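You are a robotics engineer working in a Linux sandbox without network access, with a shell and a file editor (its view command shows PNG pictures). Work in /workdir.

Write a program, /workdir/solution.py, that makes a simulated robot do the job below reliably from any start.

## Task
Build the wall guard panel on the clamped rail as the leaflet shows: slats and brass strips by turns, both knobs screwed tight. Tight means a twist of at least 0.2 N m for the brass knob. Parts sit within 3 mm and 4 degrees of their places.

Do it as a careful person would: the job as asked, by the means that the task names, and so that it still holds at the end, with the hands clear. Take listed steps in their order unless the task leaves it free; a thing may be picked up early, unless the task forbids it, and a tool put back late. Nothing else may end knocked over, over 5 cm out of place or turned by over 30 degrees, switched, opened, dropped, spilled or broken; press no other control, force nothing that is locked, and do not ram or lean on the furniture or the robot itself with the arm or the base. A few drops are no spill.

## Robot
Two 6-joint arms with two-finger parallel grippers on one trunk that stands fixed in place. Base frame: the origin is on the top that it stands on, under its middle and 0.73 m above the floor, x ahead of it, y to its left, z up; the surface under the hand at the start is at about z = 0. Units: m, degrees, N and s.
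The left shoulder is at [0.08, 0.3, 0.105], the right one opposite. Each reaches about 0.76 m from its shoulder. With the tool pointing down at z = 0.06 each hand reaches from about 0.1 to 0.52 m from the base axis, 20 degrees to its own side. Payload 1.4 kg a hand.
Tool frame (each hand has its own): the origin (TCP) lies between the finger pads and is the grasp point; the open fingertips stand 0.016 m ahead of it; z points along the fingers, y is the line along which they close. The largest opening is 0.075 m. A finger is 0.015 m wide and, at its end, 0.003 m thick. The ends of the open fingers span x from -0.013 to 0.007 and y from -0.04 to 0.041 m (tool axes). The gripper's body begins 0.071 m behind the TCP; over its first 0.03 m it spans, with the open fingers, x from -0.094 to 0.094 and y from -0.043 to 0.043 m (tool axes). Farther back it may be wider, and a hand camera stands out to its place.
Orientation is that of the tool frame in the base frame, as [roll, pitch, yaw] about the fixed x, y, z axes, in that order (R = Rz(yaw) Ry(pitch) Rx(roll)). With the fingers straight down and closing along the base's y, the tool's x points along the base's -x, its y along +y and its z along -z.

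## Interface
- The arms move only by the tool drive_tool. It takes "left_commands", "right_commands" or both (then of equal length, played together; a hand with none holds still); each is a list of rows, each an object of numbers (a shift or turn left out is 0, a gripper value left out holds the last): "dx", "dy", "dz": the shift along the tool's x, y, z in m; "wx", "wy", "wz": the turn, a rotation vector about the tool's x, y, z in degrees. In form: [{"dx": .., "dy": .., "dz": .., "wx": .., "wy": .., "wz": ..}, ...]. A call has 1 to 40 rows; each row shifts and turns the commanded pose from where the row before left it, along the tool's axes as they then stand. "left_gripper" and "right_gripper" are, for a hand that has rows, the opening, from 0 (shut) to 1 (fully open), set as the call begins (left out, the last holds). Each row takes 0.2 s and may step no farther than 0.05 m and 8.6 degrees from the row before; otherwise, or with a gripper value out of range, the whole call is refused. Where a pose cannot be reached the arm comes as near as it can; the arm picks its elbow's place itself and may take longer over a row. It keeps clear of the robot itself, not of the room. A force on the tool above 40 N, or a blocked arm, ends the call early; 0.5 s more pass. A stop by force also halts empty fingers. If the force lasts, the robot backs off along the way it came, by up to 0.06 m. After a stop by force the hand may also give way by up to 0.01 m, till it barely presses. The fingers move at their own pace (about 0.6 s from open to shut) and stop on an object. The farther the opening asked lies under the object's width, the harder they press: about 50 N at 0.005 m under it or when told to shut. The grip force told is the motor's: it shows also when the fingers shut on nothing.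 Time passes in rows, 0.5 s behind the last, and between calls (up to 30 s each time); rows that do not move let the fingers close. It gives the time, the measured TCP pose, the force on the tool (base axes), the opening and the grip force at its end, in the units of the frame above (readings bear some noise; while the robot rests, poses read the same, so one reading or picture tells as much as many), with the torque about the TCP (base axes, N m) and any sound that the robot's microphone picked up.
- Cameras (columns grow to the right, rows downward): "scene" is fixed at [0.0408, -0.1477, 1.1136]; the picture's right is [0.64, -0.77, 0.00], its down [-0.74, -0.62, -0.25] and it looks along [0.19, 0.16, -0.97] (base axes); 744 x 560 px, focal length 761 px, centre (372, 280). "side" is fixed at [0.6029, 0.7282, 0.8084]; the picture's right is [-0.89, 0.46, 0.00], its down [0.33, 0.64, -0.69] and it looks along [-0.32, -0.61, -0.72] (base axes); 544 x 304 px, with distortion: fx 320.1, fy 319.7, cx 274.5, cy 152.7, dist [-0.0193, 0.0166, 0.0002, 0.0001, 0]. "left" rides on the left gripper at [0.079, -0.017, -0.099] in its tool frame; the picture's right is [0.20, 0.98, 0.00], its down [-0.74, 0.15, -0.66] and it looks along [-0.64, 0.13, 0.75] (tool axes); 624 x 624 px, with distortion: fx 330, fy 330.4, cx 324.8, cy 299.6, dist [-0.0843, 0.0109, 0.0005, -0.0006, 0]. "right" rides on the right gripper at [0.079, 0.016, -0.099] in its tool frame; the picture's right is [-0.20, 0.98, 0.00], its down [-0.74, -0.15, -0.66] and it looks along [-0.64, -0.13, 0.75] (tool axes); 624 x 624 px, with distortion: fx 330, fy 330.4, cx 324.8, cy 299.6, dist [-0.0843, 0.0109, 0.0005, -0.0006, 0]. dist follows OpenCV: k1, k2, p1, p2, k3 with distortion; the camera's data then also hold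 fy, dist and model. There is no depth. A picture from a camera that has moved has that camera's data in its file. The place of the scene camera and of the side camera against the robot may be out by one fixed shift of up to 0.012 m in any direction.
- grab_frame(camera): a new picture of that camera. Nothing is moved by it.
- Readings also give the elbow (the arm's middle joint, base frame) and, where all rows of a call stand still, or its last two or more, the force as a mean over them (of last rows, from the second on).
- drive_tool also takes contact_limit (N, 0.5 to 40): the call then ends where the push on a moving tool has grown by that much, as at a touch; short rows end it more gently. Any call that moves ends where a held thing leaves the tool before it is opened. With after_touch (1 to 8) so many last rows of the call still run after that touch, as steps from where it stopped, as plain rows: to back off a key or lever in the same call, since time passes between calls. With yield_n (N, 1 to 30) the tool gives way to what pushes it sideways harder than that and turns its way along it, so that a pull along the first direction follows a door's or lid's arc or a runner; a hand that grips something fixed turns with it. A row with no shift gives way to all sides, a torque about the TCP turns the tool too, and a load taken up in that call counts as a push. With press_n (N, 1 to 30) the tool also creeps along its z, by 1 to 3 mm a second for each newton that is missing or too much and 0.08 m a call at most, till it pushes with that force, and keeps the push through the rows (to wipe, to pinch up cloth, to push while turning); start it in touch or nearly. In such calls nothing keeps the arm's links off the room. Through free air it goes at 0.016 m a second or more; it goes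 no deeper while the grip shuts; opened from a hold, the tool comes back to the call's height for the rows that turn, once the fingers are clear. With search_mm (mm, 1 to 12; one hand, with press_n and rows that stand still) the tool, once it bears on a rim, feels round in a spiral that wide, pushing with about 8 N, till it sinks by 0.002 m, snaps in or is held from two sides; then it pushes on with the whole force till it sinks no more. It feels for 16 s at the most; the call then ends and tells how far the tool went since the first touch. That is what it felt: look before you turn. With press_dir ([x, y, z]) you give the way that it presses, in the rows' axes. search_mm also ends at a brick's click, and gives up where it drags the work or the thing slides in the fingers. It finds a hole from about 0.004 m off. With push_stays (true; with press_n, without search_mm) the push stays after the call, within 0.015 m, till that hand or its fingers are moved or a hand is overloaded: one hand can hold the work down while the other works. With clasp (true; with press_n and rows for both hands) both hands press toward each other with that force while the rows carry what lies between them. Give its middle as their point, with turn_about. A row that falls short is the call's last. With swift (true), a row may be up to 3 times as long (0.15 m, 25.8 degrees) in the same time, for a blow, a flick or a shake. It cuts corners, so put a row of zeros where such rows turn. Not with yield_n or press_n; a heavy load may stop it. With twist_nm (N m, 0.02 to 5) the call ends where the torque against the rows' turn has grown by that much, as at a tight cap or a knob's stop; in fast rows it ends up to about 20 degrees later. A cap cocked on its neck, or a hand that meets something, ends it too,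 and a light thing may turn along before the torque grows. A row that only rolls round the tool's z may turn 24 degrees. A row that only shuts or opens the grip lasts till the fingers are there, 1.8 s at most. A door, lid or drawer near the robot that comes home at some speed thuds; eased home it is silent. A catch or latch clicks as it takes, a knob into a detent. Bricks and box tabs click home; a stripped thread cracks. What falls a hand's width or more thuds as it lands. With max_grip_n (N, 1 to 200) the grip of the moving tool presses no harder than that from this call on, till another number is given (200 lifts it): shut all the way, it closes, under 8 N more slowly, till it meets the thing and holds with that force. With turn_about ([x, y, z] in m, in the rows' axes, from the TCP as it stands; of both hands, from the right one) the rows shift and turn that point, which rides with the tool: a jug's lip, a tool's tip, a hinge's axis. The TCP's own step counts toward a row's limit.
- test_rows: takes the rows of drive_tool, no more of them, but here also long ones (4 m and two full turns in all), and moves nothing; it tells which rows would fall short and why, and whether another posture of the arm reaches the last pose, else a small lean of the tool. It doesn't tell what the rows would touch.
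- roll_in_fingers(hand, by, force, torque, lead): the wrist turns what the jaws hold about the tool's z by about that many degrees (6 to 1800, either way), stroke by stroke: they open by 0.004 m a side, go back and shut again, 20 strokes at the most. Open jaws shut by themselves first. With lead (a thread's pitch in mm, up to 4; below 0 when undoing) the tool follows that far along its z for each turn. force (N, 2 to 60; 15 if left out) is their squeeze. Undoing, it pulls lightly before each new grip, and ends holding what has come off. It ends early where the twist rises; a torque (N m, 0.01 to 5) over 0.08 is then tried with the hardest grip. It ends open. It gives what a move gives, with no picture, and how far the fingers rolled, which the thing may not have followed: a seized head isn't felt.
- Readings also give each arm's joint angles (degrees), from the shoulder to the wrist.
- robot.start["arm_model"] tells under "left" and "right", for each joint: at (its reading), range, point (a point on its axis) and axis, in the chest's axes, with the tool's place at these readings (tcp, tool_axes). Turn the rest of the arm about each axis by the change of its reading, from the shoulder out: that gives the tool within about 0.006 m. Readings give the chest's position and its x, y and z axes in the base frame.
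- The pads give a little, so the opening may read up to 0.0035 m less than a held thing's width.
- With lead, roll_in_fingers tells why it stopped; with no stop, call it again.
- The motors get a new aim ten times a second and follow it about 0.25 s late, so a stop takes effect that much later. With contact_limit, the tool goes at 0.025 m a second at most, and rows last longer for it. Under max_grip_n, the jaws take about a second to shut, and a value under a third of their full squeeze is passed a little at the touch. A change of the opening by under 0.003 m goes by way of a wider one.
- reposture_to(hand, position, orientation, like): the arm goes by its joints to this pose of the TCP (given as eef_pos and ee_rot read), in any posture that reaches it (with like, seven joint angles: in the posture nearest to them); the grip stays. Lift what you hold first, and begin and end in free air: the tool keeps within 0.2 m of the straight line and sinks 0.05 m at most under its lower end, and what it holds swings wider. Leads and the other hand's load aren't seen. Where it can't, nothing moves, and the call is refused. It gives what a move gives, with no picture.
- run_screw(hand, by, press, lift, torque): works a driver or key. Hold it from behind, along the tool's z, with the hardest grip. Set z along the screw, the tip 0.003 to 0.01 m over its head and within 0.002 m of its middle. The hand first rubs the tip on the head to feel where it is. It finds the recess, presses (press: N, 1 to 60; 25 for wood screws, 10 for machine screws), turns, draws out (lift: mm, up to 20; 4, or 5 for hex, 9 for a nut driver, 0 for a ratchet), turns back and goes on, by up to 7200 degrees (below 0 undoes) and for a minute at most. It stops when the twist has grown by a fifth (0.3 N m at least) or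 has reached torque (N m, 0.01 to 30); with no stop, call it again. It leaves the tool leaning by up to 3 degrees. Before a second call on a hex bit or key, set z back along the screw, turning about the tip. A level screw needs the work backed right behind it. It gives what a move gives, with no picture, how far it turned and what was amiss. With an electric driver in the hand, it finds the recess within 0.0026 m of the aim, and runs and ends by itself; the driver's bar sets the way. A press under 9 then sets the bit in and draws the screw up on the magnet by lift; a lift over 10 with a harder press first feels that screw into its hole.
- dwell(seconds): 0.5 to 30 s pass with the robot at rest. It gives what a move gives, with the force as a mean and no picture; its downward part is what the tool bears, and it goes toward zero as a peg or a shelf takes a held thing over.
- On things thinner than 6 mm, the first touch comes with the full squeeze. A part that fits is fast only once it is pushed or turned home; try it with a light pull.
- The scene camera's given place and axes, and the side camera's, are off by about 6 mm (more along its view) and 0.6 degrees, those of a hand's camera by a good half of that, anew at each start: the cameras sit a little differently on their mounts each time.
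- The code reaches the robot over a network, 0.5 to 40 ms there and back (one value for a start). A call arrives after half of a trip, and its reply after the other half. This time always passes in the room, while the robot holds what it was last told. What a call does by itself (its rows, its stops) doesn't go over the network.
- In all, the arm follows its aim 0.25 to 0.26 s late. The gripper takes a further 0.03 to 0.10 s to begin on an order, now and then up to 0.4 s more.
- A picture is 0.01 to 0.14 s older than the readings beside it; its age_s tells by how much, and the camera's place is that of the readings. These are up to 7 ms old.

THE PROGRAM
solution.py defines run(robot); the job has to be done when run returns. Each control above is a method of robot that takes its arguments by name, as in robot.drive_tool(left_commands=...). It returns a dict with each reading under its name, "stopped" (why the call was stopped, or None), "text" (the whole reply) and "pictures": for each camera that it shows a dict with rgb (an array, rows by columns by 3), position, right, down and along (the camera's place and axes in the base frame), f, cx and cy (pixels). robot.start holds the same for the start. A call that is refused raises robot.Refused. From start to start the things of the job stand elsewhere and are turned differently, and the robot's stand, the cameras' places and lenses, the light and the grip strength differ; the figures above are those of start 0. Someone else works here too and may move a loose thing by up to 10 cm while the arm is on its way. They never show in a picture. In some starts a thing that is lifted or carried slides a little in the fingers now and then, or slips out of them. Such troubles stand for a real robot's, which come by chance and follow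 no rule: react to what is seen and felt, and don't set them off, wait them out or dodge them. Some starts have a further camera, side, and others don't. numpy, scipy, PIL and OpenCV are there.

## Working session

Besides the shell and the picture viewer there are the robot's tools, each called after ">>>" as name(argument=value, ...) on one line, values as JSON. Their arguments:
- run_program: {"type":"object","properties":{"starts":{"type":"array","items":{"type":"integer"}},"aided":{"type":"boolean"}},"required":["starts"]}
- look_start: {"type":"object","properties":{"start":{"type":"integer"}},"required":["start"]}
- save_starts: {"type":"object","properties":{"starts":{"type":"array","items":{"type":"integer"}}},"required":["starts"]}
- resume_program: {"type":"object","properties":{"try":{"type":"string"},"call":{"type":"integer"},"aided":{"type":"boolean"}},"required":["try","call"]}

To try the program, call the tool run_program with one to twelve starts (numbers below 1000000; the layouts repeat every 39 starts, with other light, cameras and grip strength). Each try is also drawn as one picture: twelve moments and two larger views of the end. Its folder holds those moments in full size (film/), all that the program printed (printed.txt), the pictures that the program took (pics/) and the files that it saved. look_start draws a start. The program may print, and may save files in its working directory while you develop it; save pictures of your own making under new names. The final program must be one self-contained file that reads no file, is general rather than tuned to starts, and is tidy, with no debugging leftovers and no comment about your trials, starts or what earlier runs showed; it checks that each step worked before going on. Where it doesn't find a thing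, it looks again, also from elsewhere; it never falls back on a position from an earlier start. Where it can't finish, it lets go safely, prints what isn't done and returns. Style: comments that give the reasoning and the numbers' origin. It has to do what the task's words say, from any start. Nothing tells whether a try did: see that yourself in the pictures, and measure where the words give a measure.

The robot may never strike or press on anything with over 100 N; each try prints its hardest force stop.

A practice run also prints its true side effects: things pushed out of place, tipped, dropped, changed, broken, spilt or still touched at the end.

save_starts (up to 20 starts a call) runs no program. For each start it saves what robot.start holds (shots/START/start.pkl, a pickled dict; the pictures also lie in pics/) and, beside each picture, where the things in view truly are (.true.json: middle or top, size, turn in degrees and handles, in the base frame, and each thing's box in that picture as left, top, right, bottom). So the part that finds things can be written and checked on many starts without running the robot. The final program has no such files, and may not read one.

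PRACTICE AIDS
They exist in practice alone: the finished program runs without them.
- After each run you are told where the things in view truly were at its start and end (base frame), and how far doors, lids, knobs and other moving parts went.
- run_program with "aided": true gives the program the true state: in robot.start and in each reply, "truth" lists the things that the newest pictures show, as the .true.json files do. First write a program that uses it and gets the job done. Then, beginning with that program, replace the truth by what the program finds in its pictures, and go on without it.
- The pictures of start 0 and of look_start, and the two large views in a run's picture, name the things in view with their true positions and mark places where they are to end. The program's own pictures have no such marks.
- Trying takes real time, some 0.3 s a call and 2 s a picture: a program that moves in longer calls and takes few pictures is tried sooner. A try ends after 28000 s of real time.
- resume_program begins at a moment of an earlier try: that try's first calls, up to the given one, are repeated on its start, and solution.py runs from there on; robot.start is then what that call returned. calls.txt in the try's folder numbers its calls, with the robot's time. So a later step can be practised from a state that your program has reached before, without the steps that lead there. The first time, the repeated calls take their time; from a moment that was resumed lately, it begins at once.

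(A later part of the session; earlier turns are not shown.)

```bash
cd /workdir && cat src/40_arm.py src/50_space.py
```

```text
# ----------------------------------------------------------------------------------------- arms
# Joints, alike for both arms: swing about z; shoulder, elbow and wrist pitch; wrist yaw; roll.
# Lengths and ranges are those of robot.start["arm_model"].

LOWEST = np.array([-148, -88, 2, -88, -88, -118]) * DEG
HIGHEST = np.array([148, 118, 175, 88, 88, 118]) * DEG
SHOULDER, UPPER_ARM, FOREARM, ELBOW_CRANK, WRIST = 0.02, 0.264, 0.245, 0.06, 0.074
TOOL = shift(0.044, 0, 0.1663)      # the grasp point from the wrist's centre: it is off the roll axis
FULL_OPENING = 0.075


def links(q):
    """Poses of upper arm, forearm, wrist and tool, from the arm's mount."""
    upper = spin('z', q[..., 0]) @ shift(SHOULDER) @ spin('y', q[..., 1])
    fore = upper @ shift(z=UPPER_ARM) @ spin('y', q[..., 2])
    wrist = fore @ shift(-ELBOW_CRANK, 0, FOREARM) @ spin('y', q[..., 3])
    tool = wrist @ shift(z=WRIST) @ spin('x', q[..., 4]) @ spin('z', q[..., 5]) @ TOOL
    return np.stack([upper, fore, wrist, tool], -3)


def joints(T):
    """Joint angles for tool poses seen from the mount (elbow up); nan where the arm is too short."""
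    centre = (T @ inv(TOOL))[..., :3, 3]
    swing = np.arctan2(centre[..., 1], centre[..., 0])
    axes = spin('z', -swing) @ T
    pitch = np.arctan2(axes[..., 0, 2], axes[..., 2, 2])
    out = np.hypot(centre[..., 0], centre[..., 1]) - SHOULDER - WRIST * np.sin(pitch)
    up = centre[..., 2] - WRIST * np.cos(pitch)
    fore = np.hypot(FOREARM, ELBOW_CRANK)
    cosine = (out ** 2 + up ** 2 - UPPER_ARM ** 2 - fore ** 2) / (2 * UPPER_ARM * fore)
    bend = np.arccos(np.where(np.abs(cosine) < 1, cosine, np.nan))
    shoulder = np.arctan2(out, up) - np.arctan2(fore * np.sin(bend), UPPER_ARM + fore * np.cos(bend))
    elbow = bend + np.arctan2(ELBOW_CRANK, FOREARM)
    return np.stack([swing, shoulder, elbow, (pitch - shoulder - elbow + np.pi) % (2 * np.pi) - np.pi,
                     -np.arcsin(np.clip(axes[..., 1, 2], -1, 1)), np.arctan2(axes[..., 1, 0], axes[..., 1, 1])], -1)


def sag(q):
    """What the joints give beyond their readings under the arm's weight: the shoulder and the wrist's yaw
    fall through their play, and the wrist bends. Torques (N m) are estimates from the links' sizes; play
    and give were measured with the hand cameras."""
    fore = q[..., 1] + q[..., 2]
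    hand = fore + q[..., 3]
    yaw = 0.48 * np.sin(q[..., 4]) * np.cos(hand)
    wrist = (1.07 + 0.48 * np.cos(q[..., 4])) * np.sin(hand) - 0.23 * np.cos(hand)
    elbow = wrist + 4.93 * np.sin(fore) - 1.44 * np.cos(fore)
    shoulder = elbow + 8.5 * np.sin(q[..., 1])
    return DEG * np.stack([0 * yaw, 0.3 * np.tanh(shoulder / 0.2) + 0.02 * shoulder, 0.02 * elbow, 0.2 * wrist,
                           0.1 * np.tanh(yaw / 0.05) + 0.2 * yaw, 0 * yaw], -1)


def leeway(q):
    """How far the joints are from their ends; the elbow also from the stretched arm (14 degrees)."""
    room = np.minimum(np.minimum(q - LOWEST, HIGHEST - q).min(-1), (q[..., 2] - 24 * DEG) / 2)
    return np.nan_to_num(room, nan=-1)


def row_of_balls(start, end, radius, count):
    return np.c_[np.linspace(start, end, count), np.full(count, radius)] * MM


def carry(T, balls):
    centres = apply(T, balls[:, :3])
    return np.concatenate([centres, np.broadcast_to(balls[:, 3:], centres.shape[:-1] + (1,))], -1)


def finger_balls():
    """One finger with its pad at y = 0: a wedge that widens and thickens towards the gripper's body."""
    rows = []
    for z, back, radius in ((13.5, -8, 2), (10, -10, 2), (5, -12, 2.5), (-1, -15, 3), (-8, -18, 4), (-17, -23, 5.5),
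                            (-28, -28, 7), (-42, -36, 9), (-60, -76, 13)):
        front = 9 - radius
        rows.append(row_of_balls((back, radius, z), (front, radius, z), radius, int((front - back) / 1.7 / radius) + 2))
    return np.concatenate(rows)


# The arm as balls (x, y, z, radius) in the frames of its links, drawn over pictures of it with some room.
ARM_BALLS = [row_of_balls((0, 0, 60), (0, 0, 264), 48, 6),
             np.r_[row_of_balls((0, 0, 0), (-55, 0, 45), 50, 3), row_of_balls((-60, 0, 90), (-60, 0, 245), 42, 5)],
             np.r_[row_of_balls((-55, 0, 20), (-55, 0, 74), 42, 3), row_of_balls((0, 0, 30), (0, 0, 74), 40, 2)]]
HAND_BALLS = np.concatenate([row_of_balls((x, -33, -81), (x, 33, -81), 12, 5) for x in (-8, -80)]
                            + [row_of_balls((-26, y, -83), (-62, y, -83), 14, 3) for y in (-31, 31)]
                            + [row_of_balls((-44, 0, -100), (-44, 0, -166), 36, 4)])
FINGER_BALLS = finger_balls()
COLUMN_BALLS = np.concatenate([row_of_balls((60, y, 30), (60, y, 105), 55, 3) for y in (300, -300)])
FEET = [Body(furniture('foot', ((-38, 38), (-102, 102), (0, 12))), shift(0.06, y)) for y in (0.3, -0.3)]
MAST_BALLS = np.r_[row_of_balls((0, 0, 0), (0, 0, 0), 58, 1), row_of_balls((0, 0, 50), (0, 0, 500), 28, 19)]


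class HandCamera(Camera):
    """A camera on a gripper. Its errors are the whole arm's: of the arm's mount (6), of the joints' zeros (6)
    and of its own seat on the gripper (6)."""

    def __init__(self, name, picture, mount, tool):
        super().__init__(name, picture)
        self.mount, self.seat, self.sample = mount, inv(tool) @ self.given, picture
        self.errors = np.zeros(18)
        # Wrist zeros make up most of the data sheet's 2 to 6 degrees.
        self.doubt = linalg.block_diag(spread(0.8 * DEG, 8 * MM), spread(0.6 * DEG, 2.5 * DEG), spread(0.4 * DEG, 4 * MM))

    def scatter(self, slopes):
        """Play in the joints, most of it in those that no weight holds to one side."""
        play = slopes[:, 6:12] * np.array([0.13, 0.05, 0.05, 0.05, 0.08, 0.1]) * DEG
        return play @ play.T + spread(0.07 * DEG, 0.4 * MM)

    def true_seat(self, errors):
        return nudge(self.seat, errors[12:])

    def blank_view(self, hand):
        """A view that only serves to tell what would be shown past these balls (in the tool's frame)."""
        view = View(self, self.sample)
        view.T = self.true_seat(self.errors)
        view.hide(hand)
        return view

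    def locate(self, given, errors):
        q = joints(inv(self.mount) @ given @ inv(self.seat))
        return nudge(self.mount, errors[:6]) @ links(q + sag(q) + errors[6:12])[3] @ self.true_seat(errors)


class Arm:
    """One arm. Joint angles are always as read; poses are true ones, as far as the calibration goes."""

    FRICTION = np.array([0.11, 0.18, 0.17, 0.17, 0.2, 0.17]) * DEG      # how far a moving joint trails its aim

    def __init__(self, robot, name):
        self.robot, self.name, self.side = robot, name, 1 if name == 'left' else -1
        self.mount = shift(0.06, 0.3 * self.side, 0.105)
        self.read(robot.start)
        self.camera = HandCamera(name, robot.start['pictures'][name], self.mount, self.reading)
        self.aim = self.reading         # the pose that the motors were last told
        self.load = None                # the part in the fingers
        self.hold = np.eye(4)           # its pose in the tool's frame
        self.droop = np.zeros(6)        # what the aim must lead the joints by against the weight
        self.drag = np.zeros(6)         # which way each joint last moved, from -1 to 1

    def read(self, reply):
        angles = Rotation.from_euler('xyz', reply[self.name + '_ee_rot'], degrees=True)
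        self.locate(pose(angles.as_matrix(), reply[self.name + '_eef_pos']))
        self.opening = reply[self.name + '_grip_width']
        self.reply = reply

    def locate(self, reading):
        self.reading, self.q = reading, joints(inv(self.mount) @ reading)

    def links(self, q):
        return nudge(self.mount, self.camera.errors[:6]) @ links(q + sag(q) + self.camera.errors[6:12])

    def tool(self, q=None):
        return self.links(self.q if q is None else q)[..., 3, :, :]

    def solve(self, T):
        q = joints(inv(nudge(self.mount, self.camera.errors[:6])) @ T) - self.camera.errors[6:12]
        return q - sag(q)

    def mirror(self, degrees):
        """A posture that is given for the left arm."""
        return np.array(degrees) * DEG * [self.side, 1, 1, 1, self.side, self.side]

    def hand(self, T, opening):
        """Balls that cover the gripper at the tool's pose(s): both fingers, its body, and the camera on its stalk."""
        middle = (86, -18 * self.side, -110)        # of the camera's housing, a cube of 20 mm
        balls = np.r_[FINGER_BALLS, FINGER_BALLS * [1, -1, 1, 1], HAND_BALLS,
                      row_of_balls((-5, 0, -120), middle, 7, 9), row_of_balls(middle, middle, 17, 1)]
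        apart = np.repeat([0.5, -0.5, 0], [len(FINGER_BALLS), len(FINGER_BALLS), len(HAND_BALLS) + 10])
        balls = carry(T, balls)
        balls[..., :3] += (np.asarray(opening)[..., None] * T[..., :3, 1])[..., None, :] * apart[:, None]
        return balls

    def balls(self, q=None, opening=None):
        """Balls that cover the whole arm, from the shoulder out."""
        frames = self.links(self.q if q is None else q)
        return np.concatenate([carry(frames[..., k, :, :], balls) for k, balls in enumerate(ARM_BALLS)]
                              + [self.hand(frames[..., 3, :, :], self.opening if opening is None else opening)], -2)

    def drive(self, aims, **options):
        """Sends the motors through these joint angles, one row each. Returns why it stopped short, or None."""
        poses = self.mount @ links(np.array(aims))[:, 3]
        for first in range(0, len(poses), 40):
            batch = poses[first:first + 40]
            changes = offset(inv(np.r_[[self.aim], batch[:-1]]) @ batch, np.eye(4)) / [DEG, DEG, DEG, 1, 1, 1]
            rows = [dict(zip(('wx', 'wy', 'wz', 'dx', 'dy', 'dz'), change.tolist())) for change in changes]
            reply = self.robot.drive_tool(**{self.name + '_commands': rows}, **options)
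            self.read(reply)
            self.aim = self.reading if reply['stopped'] else batch[-1]
            if reply['stopped']:
                return reply['stopped']
        return None

    def aimed(self):
        return joints(inv(self.mount) @ self.aim)

    def follow(self, way, speed, free=True):
        """Goes through these joint angles with the tool at that speed (m/s) at most. The aim leads each joint by
        its friction and its droop. After a free move, what is still amiss is put down to the droop."""
        way = np.r_[[self.q], way]
        fine = np.concatenate([way[:1]] + [np.linspace(a, b, int(np.abs(b - a).max() / (0.5 * DEG)) + 2)[1:]
                                           for a, b in zip(way, way[1:])])
        aims = [self.aimed()]
        for before, q in zip(fine, fine[1:]):
            self.drag = np.clip(self.drag + (q - before) / (0.3 * DEG), -1, 1)
            aims.append(q + self.droop + self.FRICTION * self.drag)
        aims = np.array(aims)
        poses = links(aims)[:, 3]
        change = offset(poses[1:], poses[:-1])
        turn = np.maximum(norm(change[:, :3]), np.abs(np.diff(aims, axis=0)).max(1))
        length = np.r_[0, np.cumsum(np.maximum(norm(change[:, 3:]), 0.2 * turn) + 1e-9)]
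        # The arm trembles the more the faster it goes, so the last rows shrink to a creep. A row lasts
        # 0.2 s and may turn 8.6 degrees.
        stride = min(0.2 * speed, 0.2 * 8 * DEG)
        left = np.r_[0, np.cumsum(np.minimum(stride, 0.15 * MM * 1.7 ** np.minimum(np.arange(2000), 20)))]
        left = left[:max(np.searchsorted(left, length[-1]), 3) + 1]
        ticks = length[-1] * (1 - left[-2::-1] / left[-1])
        stopped = self.drive(np.stack([np.interp(ticks, length, angles) for angles in aims.T], 1))
        if stopped:
            raise Setback(f'the {self.name} arm was stopped: {stopped}')
        if free:
            self.droop = np.clip(self.droop + 0.5 * (way[-1] - self.q), -2.5 * DEG, 2.5 * DEG)

    def glide(self, poses, speed=0.06, free=True):
        """Takes the tool through these poses on straight lines. Returns how far it ends from the last."""
        poses = [self.tool()] + list(poses)
        way = self.solve(np.concatenate([between(a, b) for a, b in zip(poses, poses[1:])]))
        if leeway(way).min() < -2 * DEG:
            raise Setback(f'the {self.name} arm cannot reach that far')
        self.follow(way, speed, free)
        return offset(self.tool(), poses[-1])

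    def home_in(self, T, point=np.zeros(3), within=0.5 * MM):
        """Repeats a free move until this point of the tool's frame is where the pose T puts it; the height
        may be off by twice as much."""
        for _ in range(8):
            self.glide([T])
            if norm((apply(self.tool(), point[None]) - apply(T, point[None])) * [1, 1, 0.5]) < within:
                return

    def grip(self, opening, force=200):
        """Sets the fingers; the arm's aim stays."""
        reply = self.robot.drive_tool(**{self.name + '_commands': [{'dx': 0.0}] * 2, self.name + '_gripper': opening / FULL_OPENING},
                                      max_grip_n=force)
        self.read(reply)
        if reply['stopped']:
            self.aim = self.reading


# ----------------------------------------------------------------------------------- free space

FAR = 0.03      # gaps wider than this are all the same
ARM_COUNT, FINGER_COUNT = sum(map(len, ARM_BALLS)), 2 * len(FINGER_BALLS)
SEEN_BY_ITSELF = slice(ARM_COUNT, -10)      # the balls of an arm that can show in its own camera


def gaps_around(balls, bodies, others=()):
    """How far each of the balls is from the nearest of the bodies and of the other balls."""
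    flat = balls.reshape(-1, 4)
    gaps = np.full(len(flat), FAR)
    low, high = ((flat[:, :3] + side * (flat[:, 3:] + FAR)).T.copy() for side in (-1, 1))
    lowest, highest = low.min(1, initial=9), high.max(1, initial=-9)

    def near(corners):
        start, end = corners.min(0), corners.max(0)
        if (start > highest).any() or (end < lowest).any():
            return ()
        i = np.nonzero((low[2] < end[2]) & (low[1] < end[1]) & (high[1] > start[1]))[0]
        return i[(low[0, i] < end[0]) & (high[0, i] > start[0]) & (high[2, i] > start[2])]

    for body in bodies:
        for box, corners in zip(body.kind.boxes, apply(body.T, body.kind.box_corners)):
            if len(i := near(corners)):
                local = (flat[i, :3] - body.T[:3, 3]) @ body.T[:3, :3]
                gaps[i] = np.minimum(gaps[i], box_distance(local, box) - flat[i, 3])
    for first in range(0, len(others), 19):
        some = others[first:first + 19]
        if len(i := near(np.r_[some[:, :3] - some[:, 3:], some[:, :3] + some[:, 3:]])):
            gaps[i] = np.minimum(gaps[i], (cdist(flat[i, :3], some[:, :3]) - some[:, 3]).min(1) - flat[i, 3])
    return gaps.reshape(balls.shape[:-1])


class Space:
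    """What one arm has to keep clear of: these bodies and balls, and the robot's own fixed parts."""

    def __init__(self, arm, bodies, balls=np.zeros((0, 4))):
        self.arm, self.bodies, self.balls = arm, bodies + FEET, np.r_[MAST_BALLS, balls]

    def clearance(self, q, opening, carried=np.zeros((0, 4))):
        """The least gap around the arm and the balls that it carries (in the tool's frame), in each posture.
        The fingers may come closer to things than the rest, whose shape is known less well."""
        balls = self.arm.balls(q, opening)
        balls[..., :ARM_COUNT, 3] += 3 * MM
        balls[..., ARM_COUNT + FINGER_COUNT:, 3] += 3 * MM
        balls = np.concatenate([balls, carry(self.arm.tool(q), carried)], -2)
        hand, upper = balls[..., ARM_COUNT::2, :], balls[..., :len(ARM_BALLS[0]):2, :]
        own = norm(hand[..., None, :3] - upper[..., None, :, :3]) - hand[..., 3:] - upper[..., None, :, 3]
        return np.min([gaps_around(balls, self.bodies, self.balls).min(-1), own.min((-1, -2)),
                       gaps_around(hand, [], COLUMN_BALLS).min(-1)], 0)

    def way(self, goal, opening, carried=np.zeros((0, 4))):
        """Postures to pass on the way to the goal, with as wide a berth as can be had; None if there is no way."""
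        ends = np.array([self.arm.q, goal])
        tips, gaps = self.arm.tool(ends)[:, :3, 3], self.clearance(ends, opening, carried)
        for berth, tries in ((25 * MM, 60), (14 * MM, 150), (7 * MM, 400)):
            def free(a, b):
                # No point of the arm moves more than about 10 mm from one check to the next.
                q = np.linspace(a, b, int(np.abs(b - a) @ [0.5, 0.45, 0.4, 0.25, 0.2, 0.15] / 0.012) + 2)
                # Near the two ends, the berth need be no wider than it is there.
                away = norm(self.arm.tool(q)[:, None, :3, 3] - tips)
                needed = np.minimum(berth, (gaps - 1.5 * MM + 6 * berth * away).min(1))
                return all((self.clearance(q[some], opening, carried) > needed[some]).all()
                           for some in (slice(len(q) % 6 // 2, None, 6), slice(None)))

            way = connect(*ends, free, tries)
            if way is not None:
                return way[1:]
        return None


def random_postures(count):
    """Postures with the hand somewhere over the bench."""
    return RANDOM.uniform(np.array([-110, -65, 32, -70, -80, -112]) * DEG, np.array([110, 70, 150, 84, 80, 112]) * DEG,
                          (count, 6))


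def connect(start, goal, free, tries):
    """Grows trees of free straight moves from both ends until they meet (RRT-Connect), then cuts corners."""
    if free(start, goal):
        return [start, goal]
    trees = [[start]], [[goal]]         # each branch is the whole way from its root
    for k in range(tries):
        near, far = trees[k % 2], trees[1 - k % 2]
        toward = random_postures(1)[0]
        if k % 4 < 2:                   # most ways lead up and over
            toward = 0.25 * toward + 0.75 * np.r_[near[0][0][0], np.array([-30, 85, 60]) * DEG, near[0][0][4:]]
        branch = min(near, key=lambda way: norm(way[-1] - toward))
        step = branch[-1] + (toward - branch[-1]) * min(1, RANDOM.uniform(10, 50) * DEG / norm(toward - branch[-1]))
        if not free(branch[-1], step):
            continue
        near.append(branch + [step])
        other = min(far, key=lambda way: norm(way[-1] - step))
        if free(step, other[-1]):
            way = near[-1] + other[::-1] if k % 2 == 0 else other + near[-1][::-1]
            short = [0]
            while short[-1] < len(way) - 1:
                short.append(next(j for j in range(len(way) - 1, short[-1], -1)
                                  if j == short[-1] + 1 or free(way[short[-1]], way[j])))
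            return [way[j] for j in short]
    return None
```

```bash
cd /workdir && cat src/55_plan.py src/60_bench.py
```

```text
# ------------------------------------------------------------------------------ grasps and routes

ROD, ROD_TOP, FOOT, STILE_TOP, RAIL_TOP = 0.128, 0.2035, 0.023, 0.175, 0.193
GROOVE = 0.115                          # from the rail's middle to the bottom of a groove
PAD = grid(np.linspace(-9, 7, 5), [0], np.linspace(-9, 15, 9)) * MM      # points on a pad, in the tool's frame
NARROWEST = 1.2 * MM                    # gaps for the fingers; the arms hit their aim to about 0.7 mm
HALF_TURNS = [np.eye(4)] + [spin(axis, np.pi) for axis in 'xyz']


class Grasps:
    """All ways to take a kind of part across two of its faces: the tool's poses in the part's frame, the
    width between the pads, and a cost that grows as the hold gets weaker."""

    def __init__(self, kind, along, depths, weight):
        long = 2 if kind is KNOB else kind.half.argmax()
        axis, sides = np.eye(3)[long], np.delete(np.eye(3), long, 0)
        angle, lean, place, depth = grid(np.arange(0, 360, 15 if kind is KNOB else 90) * DEG,
                                         np.arange(0, 360, 6) * DEG, np.array(along) * MM, np.array(depths) * MM).T
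        y = np.c_[np.cos(angle), np.sin(angle)] @ sides
        z = np.cos(lean)[:, None] * np.cross(axis, y) + np.sin(lean)[:, None] * axis
        # Depth is how far the fingertips, 16 mm ahead of the grasp point, pass the part's axis.
        self.poses = pose(np.stack([np.cross(y, z), y, z], -1), np.outer(place, axis)) @ shift(MM, 0, depth - 0.016)
        self.directions = np.arange(len(y)) // (len(along) * len(depths))
        self.widths = np.full(len(y), 2 * kind.half[0]) if kind is KNOB else 2 * np.abs(y) @ kind.half
        pads = apply(self.poses, PAD)
        if kind is KNOB:                # the pads touch it along a line, below its dome
            touching = 3 * ((norm(pads[..., :2]) < 3 * MM) & (np.abs(pads[..., 2] + 3 * MM) < 7 * MM)).mean(1)
        else:
            touching = (np.abs(pads) < kind.half).all(-1).mean(1)
        self.costs = 3 * (1 - np.minimum(touching, 0.7)) + weight * np.abs(place) + np.where(touching < 0.18, np.inf, 0)


# The farther from its middle a part is held, the more its weight twists it in the fingers; brass is heavy.
GRASPS = {STILE: Grasps(STILE, range(-60, 61, 15), (8, 12, 16), 12),
          SLAT: Grasps(SLAT, range(-80, 81, 8), (1, 3, 5, 7), 12),
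          STRIP: Grasps(STRIP, range(-65, 66, 5), (0, 1.5, 3, 4.5, 6), 40),
          RAIL: Grasps(RAIL, range(-70, 71, 10), (3, 5, 7), 20),
          KNOB: Grasps(KNOB, (-6, -4, -2, 0), (3, 6), 0)}


class Route:
    """How a part is put down: its poses from the first, in free air, to the last, where it rests. Marks are the
    points of it that have to hit a hole, and gates the numbers of the poses at which one after the other is in.
    It may be let go at any of the last few (slack) poses."""

    def __init__(self, poses, marks=((0, 0, 0),), gates=(), slack=1, builds=True):
        self.poses, self.marks = np.array(poses), np.array(marks, float)
        self.gates, self.slack, self.builds = gates, slack, builds


def stile_routes(jig, side):
    """Straight down the rod, the groove facing inward; a stile is the same either way up."""
    over_rod = jig.T @ shift(0, side * ROD) @ spin('z', -side * np.pi / 2) @ shift(3 * MM, 0, STILE.half[2])
    heights = np.r_[ROD_TOP + 8 * MM, np.linspace(ROD_TOP - 12 * MM, FOOT, 5)]
    return [Route(over_rod @ shift(z=heights) @ flip, apply(flip, np.array([[-3 * MM, 0, -STILE.half[2]]])), [1])
            for flip in HALF_TURNS[:2]]


# Where the hand cannot go all the way down, a bar slides the rest. It would take 78 mm of slant to leave a groove.
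SLIDES = np.array([48, 40, 32, 24, 18, 13, 9, 6, 3, 0]) * MM


def bar_routes(jig, kind, height, side):
    """A bar is only 2 mm shorter than the grooves are apart. So one end goes in first, with the bar 3.5 mm short
    of that groove's bottom; it is then pushed up to the bottom, which gives the other end all of the play."""
    def end_at(short, z, slope):
        return (jig.T @ shift(0, side * (GROOVE - short), z) @ spin('z', side * np.pi / 2) @ spin('y', slope)
                @ shift(-kind.half[0], 0, kind.half[2]))

    inside = max(STILE_TOP - 8 * MM, height + 8 * MM)       # in the flare, with room for a finger below the bar
    entry = [end_at(4.5 * MM, STILE_TOP + 5 * MM, 3 * DEG), end_at(4.5 * MM, inside, 3 * DEG),
             end_at(-1.5 * MM, inside, 3 * DEG), end_at(-1.5 * MM, inside, 0)]
    lifts = np.r_[np.linspace(inside - height, SLIDES[0], 3)[:-1], SLIDES].clip(0, inside - height)
    poses = np.array(entry + [end_at(MM, height + lift, 0) for lift in lifts])
    ends = np.array([[1, 0, -1], [-1, 0, -1]]) * kind.half
    return [Route(poses @ flip, apply(flip, ends), [3], len(SLIDES)) for flip in HALF_TURNS]


def rail_routes(jig, side):
    """One hole after the other: the first rod then holds its end while the second hole is lined up."""
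    def hole_at(z, slope):
        return (jig.T @ shift(0, side * ROD, z) @ spin('z', side * np.pi / 2) @ spin('y', slope)
                @ shift(-ROD, 0, RAIL.half[2]))

    poses = np.array([hole_at(ROD_TOP + 6 * MM, 3 * DEG), hole_at(ROD_TOP - 8 * MM, 3 * DEG),
                      hole_at(ROD_TOP - 9 * MM, 0), hole_at(STILE_TOP, 0)])
    holes = np.array([[ROD, 0, -RAIL.half[2]], [-ROD, 0, -RAIL.half[2]]])
    return [Route(poses @ flip, apply(flip, holes), [1, 2]) for flip in HALF_TURNS]


STROKE = 80 * DEG


def knob_routes(jig, side):
    """Onto the rod's tip, then down it while it is turned clockwise by one stroke."""
    on_rod = jig.T @ shift(0, side * ROD, KNOB.half[2])
    poses = shift(z=[ROD_TOP + 6 * MM, ROD_TOP, ROD_TOP, RAIL_TOP, RAIL_TOP]) @ spin('z', np.array([0, 0, -1, -0.5, 0]) * STROKE)
    return [Route(on_rod @ spin('z', turn) @ poses, [[0, 0, -KNOB.half[2]]]) for turn in np.arange(0, 360, 15) * DEG]


def pick_poses(T):
    """The tool on its way in, at the part, and lifted."""
    return np.stack([T @ shift(z=-0.045), T @ shift(z=-0.02), T, shift(z=0.02) @ T, shift(z=0.045) @ T], -3)


class Plan:
    """One arm takes one part with one grasp along one route, and lets go at the route's pose number last."""

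    def __init__(self, cost, arm, part, index, spare, route, last):
        self.cost, self.arm, self.part, self.index, self.route, self.last = cost, arm, part, index, route, last
        self.grasp, self.width = GRASPS[part.kind].poses[index], GRASPS[part.kind].widths[index]
        self.opening = self.width + 2 * spare

    def postures(self):
        return self.arm.solve(np.r_[pick_poses(self.part.T @ self.grasp), self.route.poses[:self.last + 1] @ self.grasp])


def batches(values, size=100):
    return [values[first:first + size] for first in range(0, len(values), size)]


def squeeze(gap):
    """Cost of a narrow gap."""
    return np.where(gap > NARROWEST, 2 * np.maximum(1 - gap / (5 * MM), 0) ** 2 + 0.5 * np.maximum(1 - gap / 0.015, 0), np.inf)


class Planner:
    """What it costs one arm to handle one kind of part. Grasps are given by their numbers. Costs that come
    from the joints are quick to work out, those from the gaps around the arm are slow."""

    SPARES = np.array([8, 4]) * MM      # how far each open finger stands off the part

    def __init__(self, space, kind):
        self.space, self.arm, self.kind, self.grasps = space, space.arm, kind, GRASPS[kind]
        self.firm = np.nonzero(np.isfinite(self.grasps.costs))[0]
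        self.corners = np.r_[HAND_BALLS[[0, 4, 5, 9]], self.arm.hand(np.eye(4), 0)[-1:]]
        self.on_table = self.firm[self.above_table(rests(kind)[:, None] @ self.grasps.poses[self.firm]).any(0)]

    def strain(self, tools):
        """Cost of passing these poses near a joint's end, where little is left for corrections."""
        room = leeway(self.arm.solve(tools)).min(-1)
        return np.where(room > 2.5 * DEG, 2 * np.maximum(1 - room / (12 * DEG), 0) ** 2, np.inf)

    def above_table(self, tools):
        """Whether the hand comes from above or from the side, and keeps off the table."""
        outer = np.r_[self.corners + [0, 0, 0, 3 * MM], FINGER_BALLS[FINGER_BALLS[:, 2] > 0] * [1, 0, 1, 1]]
        heights = tools[..., 2, :3] @ outer[:, :3].T + tools[..., 2, 3:] - outer[:, 3]
        return (tools[..., 2, 2] < 0.1) & (heights > NARROWEST).all(-1)

    def pick_strain(self, T, some):
        """Strain of taking the part from T, or of setting it down there."""
        tools = T @ self.grasps.poses[some]
        possible = self.above_table(tools)
        possible[possible] = leeway(self.arm.solve(tools[possible])) > 0
        costs = np.full(possible.shape, np.inf)
        costs[possible] = self.strain(pick_poses(tools[possible]))
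        return costs

    def pick_squeeze(self, T, some):
        """Cost of the gaps there, for each of the spares."""
        q, widths = self.arm.solve(pick_poses(T @ self.grasps.poses[some])), self.grasps.widths[some, None]
        return np.stack([0.7 * k + squeeze(self.space.clearance(q, widths + 2 * spare).min(1))
                         for k, spare in enumerate(self.SPARES)], 1)

    def route_strain(self, routes, some):
        """Strain along each of the routes (rows), as far as the hand has to go."""
        costs = np.full((len(routes), len(some)), np.inf)
        loose = [body for body in self.space.bodies if body.kind in KIT and not body.built]
        for row, route in zip(costs, routes):
            if gaps_around(carry(route.poses, ball_chain(self.kind)), loose).min() > 0:
                near = np.nonzero(leeway(self.arm.solve(route.poses[0] @ self.grasps.poses[some])) > 0)[0]
                tools = route.poses[:len(route.poses) - route.slack + 1] @ self.grasps.poses[some[near], None]
                clear = gaps_around(carry(tools, self.corners), self.space.bodies).min((1, 2), initial=1) > 4 * MM
                row[near[clear]] = self.strain(tools[clear])
        return costs

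    def route_squeeze(self, routes, some):
        """Cost of the gaps and of the part's slide, for each place to let go at; one route for each grasp."""
        poses = np.array([route.poses for route in routes])
        q = self.arm.solve(poses @ self.grasps.poses[some, None])
        gaps = np.where(leeway(q) > 2.5 * DEG, self.space.clearance(np.nan_to_num(q), self.grasps.widths[some, None] + 3 * MM), 0)
        slides = poses[..., 2, 3] - poses[:, -1:, 2, 3]
        return (squeeze(np.minimum.accumulate(gaps, 1)) + 100 * slides)[:, -routes[0].slack:]

    def plan(self, part, routes, bound):
        """The cheapest plan to bring the part along one of the routes, if one is below the bound."""
        taking = self.grasps.costs[self.firm] + self.pick_strain(part.T, self.firm)
        usable, best = self.firm[taking < bound], None
        quick = taking[taking < bound] + self.route_strain(routes, usable)
        order = np.argsort(quick, None)[:3000]
        picking = np.full((len(usable), len(self.SPARES)), np.nan)
        # From the cheapest on, until the rest cannot win.
        for first in range(0, len(order), 50):
            numbers, some = np.unravel_index(order[first:first + 50], quick.shape)
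            if quick[numbers[0], some[0]] >= bound:
                break
            new = np.unique(some[np.isnan(picking[some, 0])])
            picking[new] = self.pick_squeeze(part.T, usable[new])
            costs = quick[numbers, some] + picking[some].min(1)
            costs, some, numbers = (a[costs < bound] for a in (costs, some, numbers))
            if len(costs):
                totals = costs[:, None] + self.route_squeeze([routes[k] for k in numbers], usable[some])
                if totals.min() < bound:
                    bound, (i, j) = totals.min(), np.unravel_index(totals.argmin(), totals.shape)
                    route = routes[numbers[i]]
                    best = Plan(bound, self.arm, part, usable[some[i]], self.SPARES[picking[some[i]].argmin()],
                                route, len(route.poses) - route.slack + j)
        return best

    def assort(self, some, costs):
        """(self, grasps, costs) for a few hundred of the usable grasps: the best from each direction in turn."""
        some, costs = some[np.isfinite(costs)], costs[np.isfinite(costs)]
        direction = self.grasps.directions[some]
        order = np.lexsort([costs + RANDOM.exponential(0.3, len(some)), direction])
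        rank = np.arange(len(order)) - np.searchsorted(direction[order], direction[order])
        chosen = order[np.argsort(rank, kind='stable')[:400]]
        return self, some[chosen], costs[chosen]

    def takers(self, T):
        """Grasps that take the part from T and can set it down on the table."""
        some = self.on_table
        costs = self.grasps.costs[some] + self.pick_strain(T, some)
        for few in batches(np.nonzero(np.isfinite(costs))[0]):
            costs[few] += self.pick_squeeze(T, some[few]).min(1)
        return self.assort(some, costs)

    def placers(self, routes):
        """Grasps that can take the part from the table, and bring it along one of the routes."""
        some = self.on_table
        costs = self.grasps.costs[some] + self.route_strain(routes, some)
        numbers, costs = costs.argmin(0), costs.min(0)
        for few in batches(np.nonzero(np.isfinite(costs))[0]):
            costs[few] += self.route_squeeze([routes[k] for k in numbers[few]], some[few]).min(1)
        return self.assort(some, costs)

    def holders(self):
        """Grasps that can take the part from the table."""
        return self.assort(self.on_table, self.grasps.costs[self.on_table])


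def rests(kind):
    """The ways in which the kind can rest on the table."""
    turns = {STILE: HALF_TURNS[:2] + list(spin('y', 90 * DEG) @ spin('z', np.arange(4) * 90 * DEG)),
             RAIL: HALF_TURNS[:2], KNOB: HALF_TURNS[:1]}.get(kind) or spin('x', np.arange(4) * 90 * DEG)
    return np.array([shift(z=-apply(turn, kind.box_corners[0])[:, 2].min()) @ turn for turn in turns])


def free_places(space, kind, jig):
    """Poses in which the part can rest on the bare table, well apart from everything."""
    x, y, turn = RANDOM.uniform([0.1, jig.T[1, 3] - 0.42, 0], [jig.T[0, 3] + 0.1, jig.T[1, 3] + 0.42, 2 * np.pi], (40000, 3)).T
    poses = shift(x, y) @ spin('z', turn) @ RANDOM.choice(rests(kind), len(x))
    others = [body for body in space.bodies if body.kind is not TABLE]
    gaps = gaps_around(carry(poses, ball_chain(kind)), others, np.r_[MAST_BALLS, COLUMN_BALLS]).min(1)
    return poses[gaps > 0.012][:1500]


def staging_plan(part, jig, takers, placers, bound):
    """The cheapest plan to set the part down at a place from which it can be taken better. Takers and placers
    are, for either leg, (planner, grasps, costs) of each arm; the plan's cost is that of both legs."""
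    places = free_places(placers[0][0].space, part.kind, jig)
    legs = [[(planner, some, costs + np.concatenate([planner.pick_strain(few[:, None], some) for few in batches(places)]))
             for planner, some, costs in leg] for leg in (takers, placers)]
    quick, best = sum(np.min([costs.min(1, initial=np.inf) for _, _, costs in leg], 0) for leg in legs), None
    for k in np.argsort(quick)[:150]:
        if quick[k] >= bound:
            break
        winners = []
        for leg in legs:
            options = [(np.inf, None, None)]
            for planner, some, costs in leg:
                top = np.argsort(costs[k])[:min(12, np.isfinite(costs[k]).sum())]
                options += zip(costs[k, top] + planner.pick_squeeze(places[k], some[top]).min(1), [planner] * 12, some[top])
            winners.append(min(options, key=lambda option: option[0]))
        (first, planner, index), (second, _, _) = winners
        if first + second < bound:
            bound, spare = first + second, planner.SPARES[planner.pick_squeeze(part.T, [index]).argmin()]
            best = Plan(bound, planner.arm, part, index, spare, Route(shift(z=[0.04, 0.005, 0]) @ places[k], builds=False), 2)
    return best


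# ------------------------------------------------------------------------- looking and travelling

# Postures (degrees, for the left arm) that keep the whole arm above the tallest thing on the bench, even
# with 9 degrees of error in the wrist. The survey turns every joint widely, as the calibration needs.
LIFTED, PARKED = (0, 18, 58, 80, 0, 0), (0, -45, 100, 80, 0, 0)
SURVEY = [(-21, -41, 101, 81, 11, -19), (-15, -45, 109, 80, 23, -79), (10, -30, 83, 78, 1, -105),
          (8, -18, 71, 79, -8, -95), (-4, 29, 58, 78, 51, -89), (-48, 10, 65, 81, 11, -94),
          (-43, -10, 89, 70, -39, -90), (-6, -14, 110, 14, 56, 110), (-47, -5, 84, 81, -22, 93),
          (-41, -11, 104, 82, -56, 107), (-24, -33, 115, 74, -52, 63)]


def sightlines(eyes, points):
    """What a look from each eye tells about each point: the inverse covariance of its position. Across
    the line of sight it is good to about 0.4 mm and a pixel, along it not at all."""
    lines = points - eyes[..., None, :]
    error = 0.4 * MM + norm(lines) / 330
    return (np.eye(3) - unit(lines)[..., None] * unit(lines)[..., None, :]) / error[..., None, None] ** 2


class Bench:
    """The robot and what it knows of the things before it."""

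    def __init__(self, robot):
        self.robot = robot
        self.arms = [Arm(robot, name) for name in ('left', 'right')]
        self.fixed = [Camera(name, picture) for name, picture in robot.start['pictures'].items()
                      if name not in ('left', 'right')]
        self.jig, self.furniture, self.parts = None, [], []

    def other(self, arm):
        return self.arms[arm is self.arms[0]]

    def visible(self):
        return [self.jig] + self.parts

    def obstacles(self, but=None):
        return [body for body in self.visible() + self.furniture if body is not but]

    def space(self, arm, but=None):
        other = self.other(arm)
        held = [] if other.load is None else [carry(other.tool() @ other.hold, ball_chain(other.load.kind))]
        return Space(arm, self.obstacles(but or arm.load), np.concatenate([other.balls()] + held))

    def picture(self, camera):
        picture = self.robot.grab_frame(camera=camera.name)['pictures'][camera.name]
        for arm in self.arms:
            if arm.camera is camera:
                arm.locate(camera_pose(picture) @ inv(camera.seat))
        view = View(camera, picture)
        view.postures = [(arm.q, arm.opening) for arm in self.arms]
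        self.mask(view)
        return view

    def mask(self, view):
        view.hide(np.concatenate([MAST_BALLS] + [arm.balls(*posture)[SEEN_BY_ITSELF if arm.camera is view.camera else slice(None)]
                                                 for arm, posture in zip(self.arms, view.postures)]))

    def calibrate(self):
        """Surveys the bench with both hands, and from those pictures finds the rail and the errors of arms
        and cameras. Returns the pictures."""
        for arm in self.arms:
            arm.follow([arm.mirror(LIFTED), arm.mirror(PARKED)], 0.2)
        views = [self.picture(camera) for camera in self.fixed]
        self.jig = jig = find_jig(views)
        for arm in self.arms:
            for posture in SURVEY:
                arm.follow([arm.mirror(posture)], 0.25)
                views.append(self.picture(arm.camera))
            arm.follow([arm.mirror(PARKED)], 0.25)
        for camera in self.fixed + [arm.camera for arm in self.arms]:
            aim_roughly([view for view in views if view.camera is camera], jig)
        for reaches in ((10, 6), (5, 3)):
            align(views, {jig: spread([1e-5, 1e-5, 3 * DEG], [0.02, 0.02, 1e-5])}, [jig], reaches)
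            learn(views)
            for view in views:
                self.mask(view)
        self.furnish()
        return views

    def furnish(self):
        """The leaflet leans back from a line 115 mm behind the rail."""
        T = self.jig.T
        self.furniture = [Body(TABLE, T), Body(ROOM, T), Body(LEAFLET, T @ shift(0.115) @ spin('y', 35 * DEG))]

    def refine(self, views):
        """With the parts as further landmarks, the calibration gets its final form."""
        for reaches in ((5, 3), (3,)):
            left_over = align(views, {part: part.doubt(2 * MM, 2 * MM) for part in self.parts}, self.visible(), reaches, [self.jig])
            learn(views, left_over if len(reaches) == 1 else None)

    def travel(self, arm, goal):
        """Takes the arm, with its load, around all things to this posture."""
        carried = np.zeros((0, 4)) if arm.load is None else carry(arm.hold, ball_chain(arm.load.kind))
        way = self.space(arm).way(goal, arm.opening, carried)
        if way is None:
            raise Setback(f'the {arm.name} arm finds no free way')
        for posture in way:
            arm.follow([posture], 0.22 if arm.load is None else 0.15)
        if arm.load is not None:
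            arm.load.T = arm.tool() @ arm.hold

    def vantages(self, arm, points, known, busy=np.zeros((0, 4)), screens=np.zeros((0, 4))):
        """Postures from which the arm's camera adds most to what is known (inverse covariances) of these points,
        the best first. The arm keeps off the busy balls; the screens are balls that hide things."""
        view = arm.camera.blank_view(arm.hand(np.eye(4), arm.opening)[:-10])
        seat = arm.camera.true_seat(arm.camera.errors)
        q = random_postures(12000)
        q = np.r_[[arm.q], np.clip(arm.q + RANDOM.normal(0, 12 * DEG, (500, 6)), q.min(0), q.max(0)), q]
        eyes = arm.tool(q) @ seat
        seen = apply(inv(eyes), points)
        shown = view.shows(seen)[1] & (norm(seen) > 0.09) & (norm(seen[..., :2]) < 0.8 * seen[..., 2])
        useful = shown.any(1) & (eyes[:, 2, 3] > 0.08)
        q, eyes, shown = q[useful], eyes[useful, :3, 3], shown[useful]

        def worth():
            gain = np.linalg.slogdet(known + sightlines(eyes, points) * shown[..., None, None])[1] - np.linalg.slogdet(known)[1]
            return np.sqrt(np.maximum(gain, 0)).mean(1) * (1 - 0.03 * norm(q - arm.q))

        best = np.argsort(-worth())[:400]
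        space = self.space(arm)
        best = best[Space(arm, space.bodies, np.r_[space.balls, busy]).clearance(q[best], arm.opening) > 0.02][:120]
        q, eyes, shown = q[best], eyes[best], shown[best]
        lines = eyes[:, None] - points
        steps = np.linspace(0.025, norm(lines), 25)[..., None]
        rays = np.concatenate([points + steps * unit(lines), np.full_like(steps, 2 * MM)], -1)
        shown &= gaps_around(rays, self.obstacles(self.other(arm).load), screens).min(0) > 0
        return q[np.argsort(-worth())]

    def go_to_any(self, arm, postures):
        """Travels to the first of the postures that there is a way to."""
        for posture in postures[:4]:
            try:
                if np.abs(posture - arm.q).max() > 0.5 * DEG:
                    self.travel(arm, posture)
                return
            except Setback as setback:
                reason = setback
        raise Setback(f'the {arm.name} arm finds no place to look from') if not len(postures) else reason

    def measure(self, part, doubt, views, reaches=(12, 7, 4, 3)):
        """Aligns the part with these pictures. Returns the share of its edges that they show."""
        bodies = self.visible()
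        align(views, {part: doubt}, bodies, reaches, [body for body in bodies if body is not part])
        shown, total = agreement(views, part, bodies)
        return shown / (total + 10)
```

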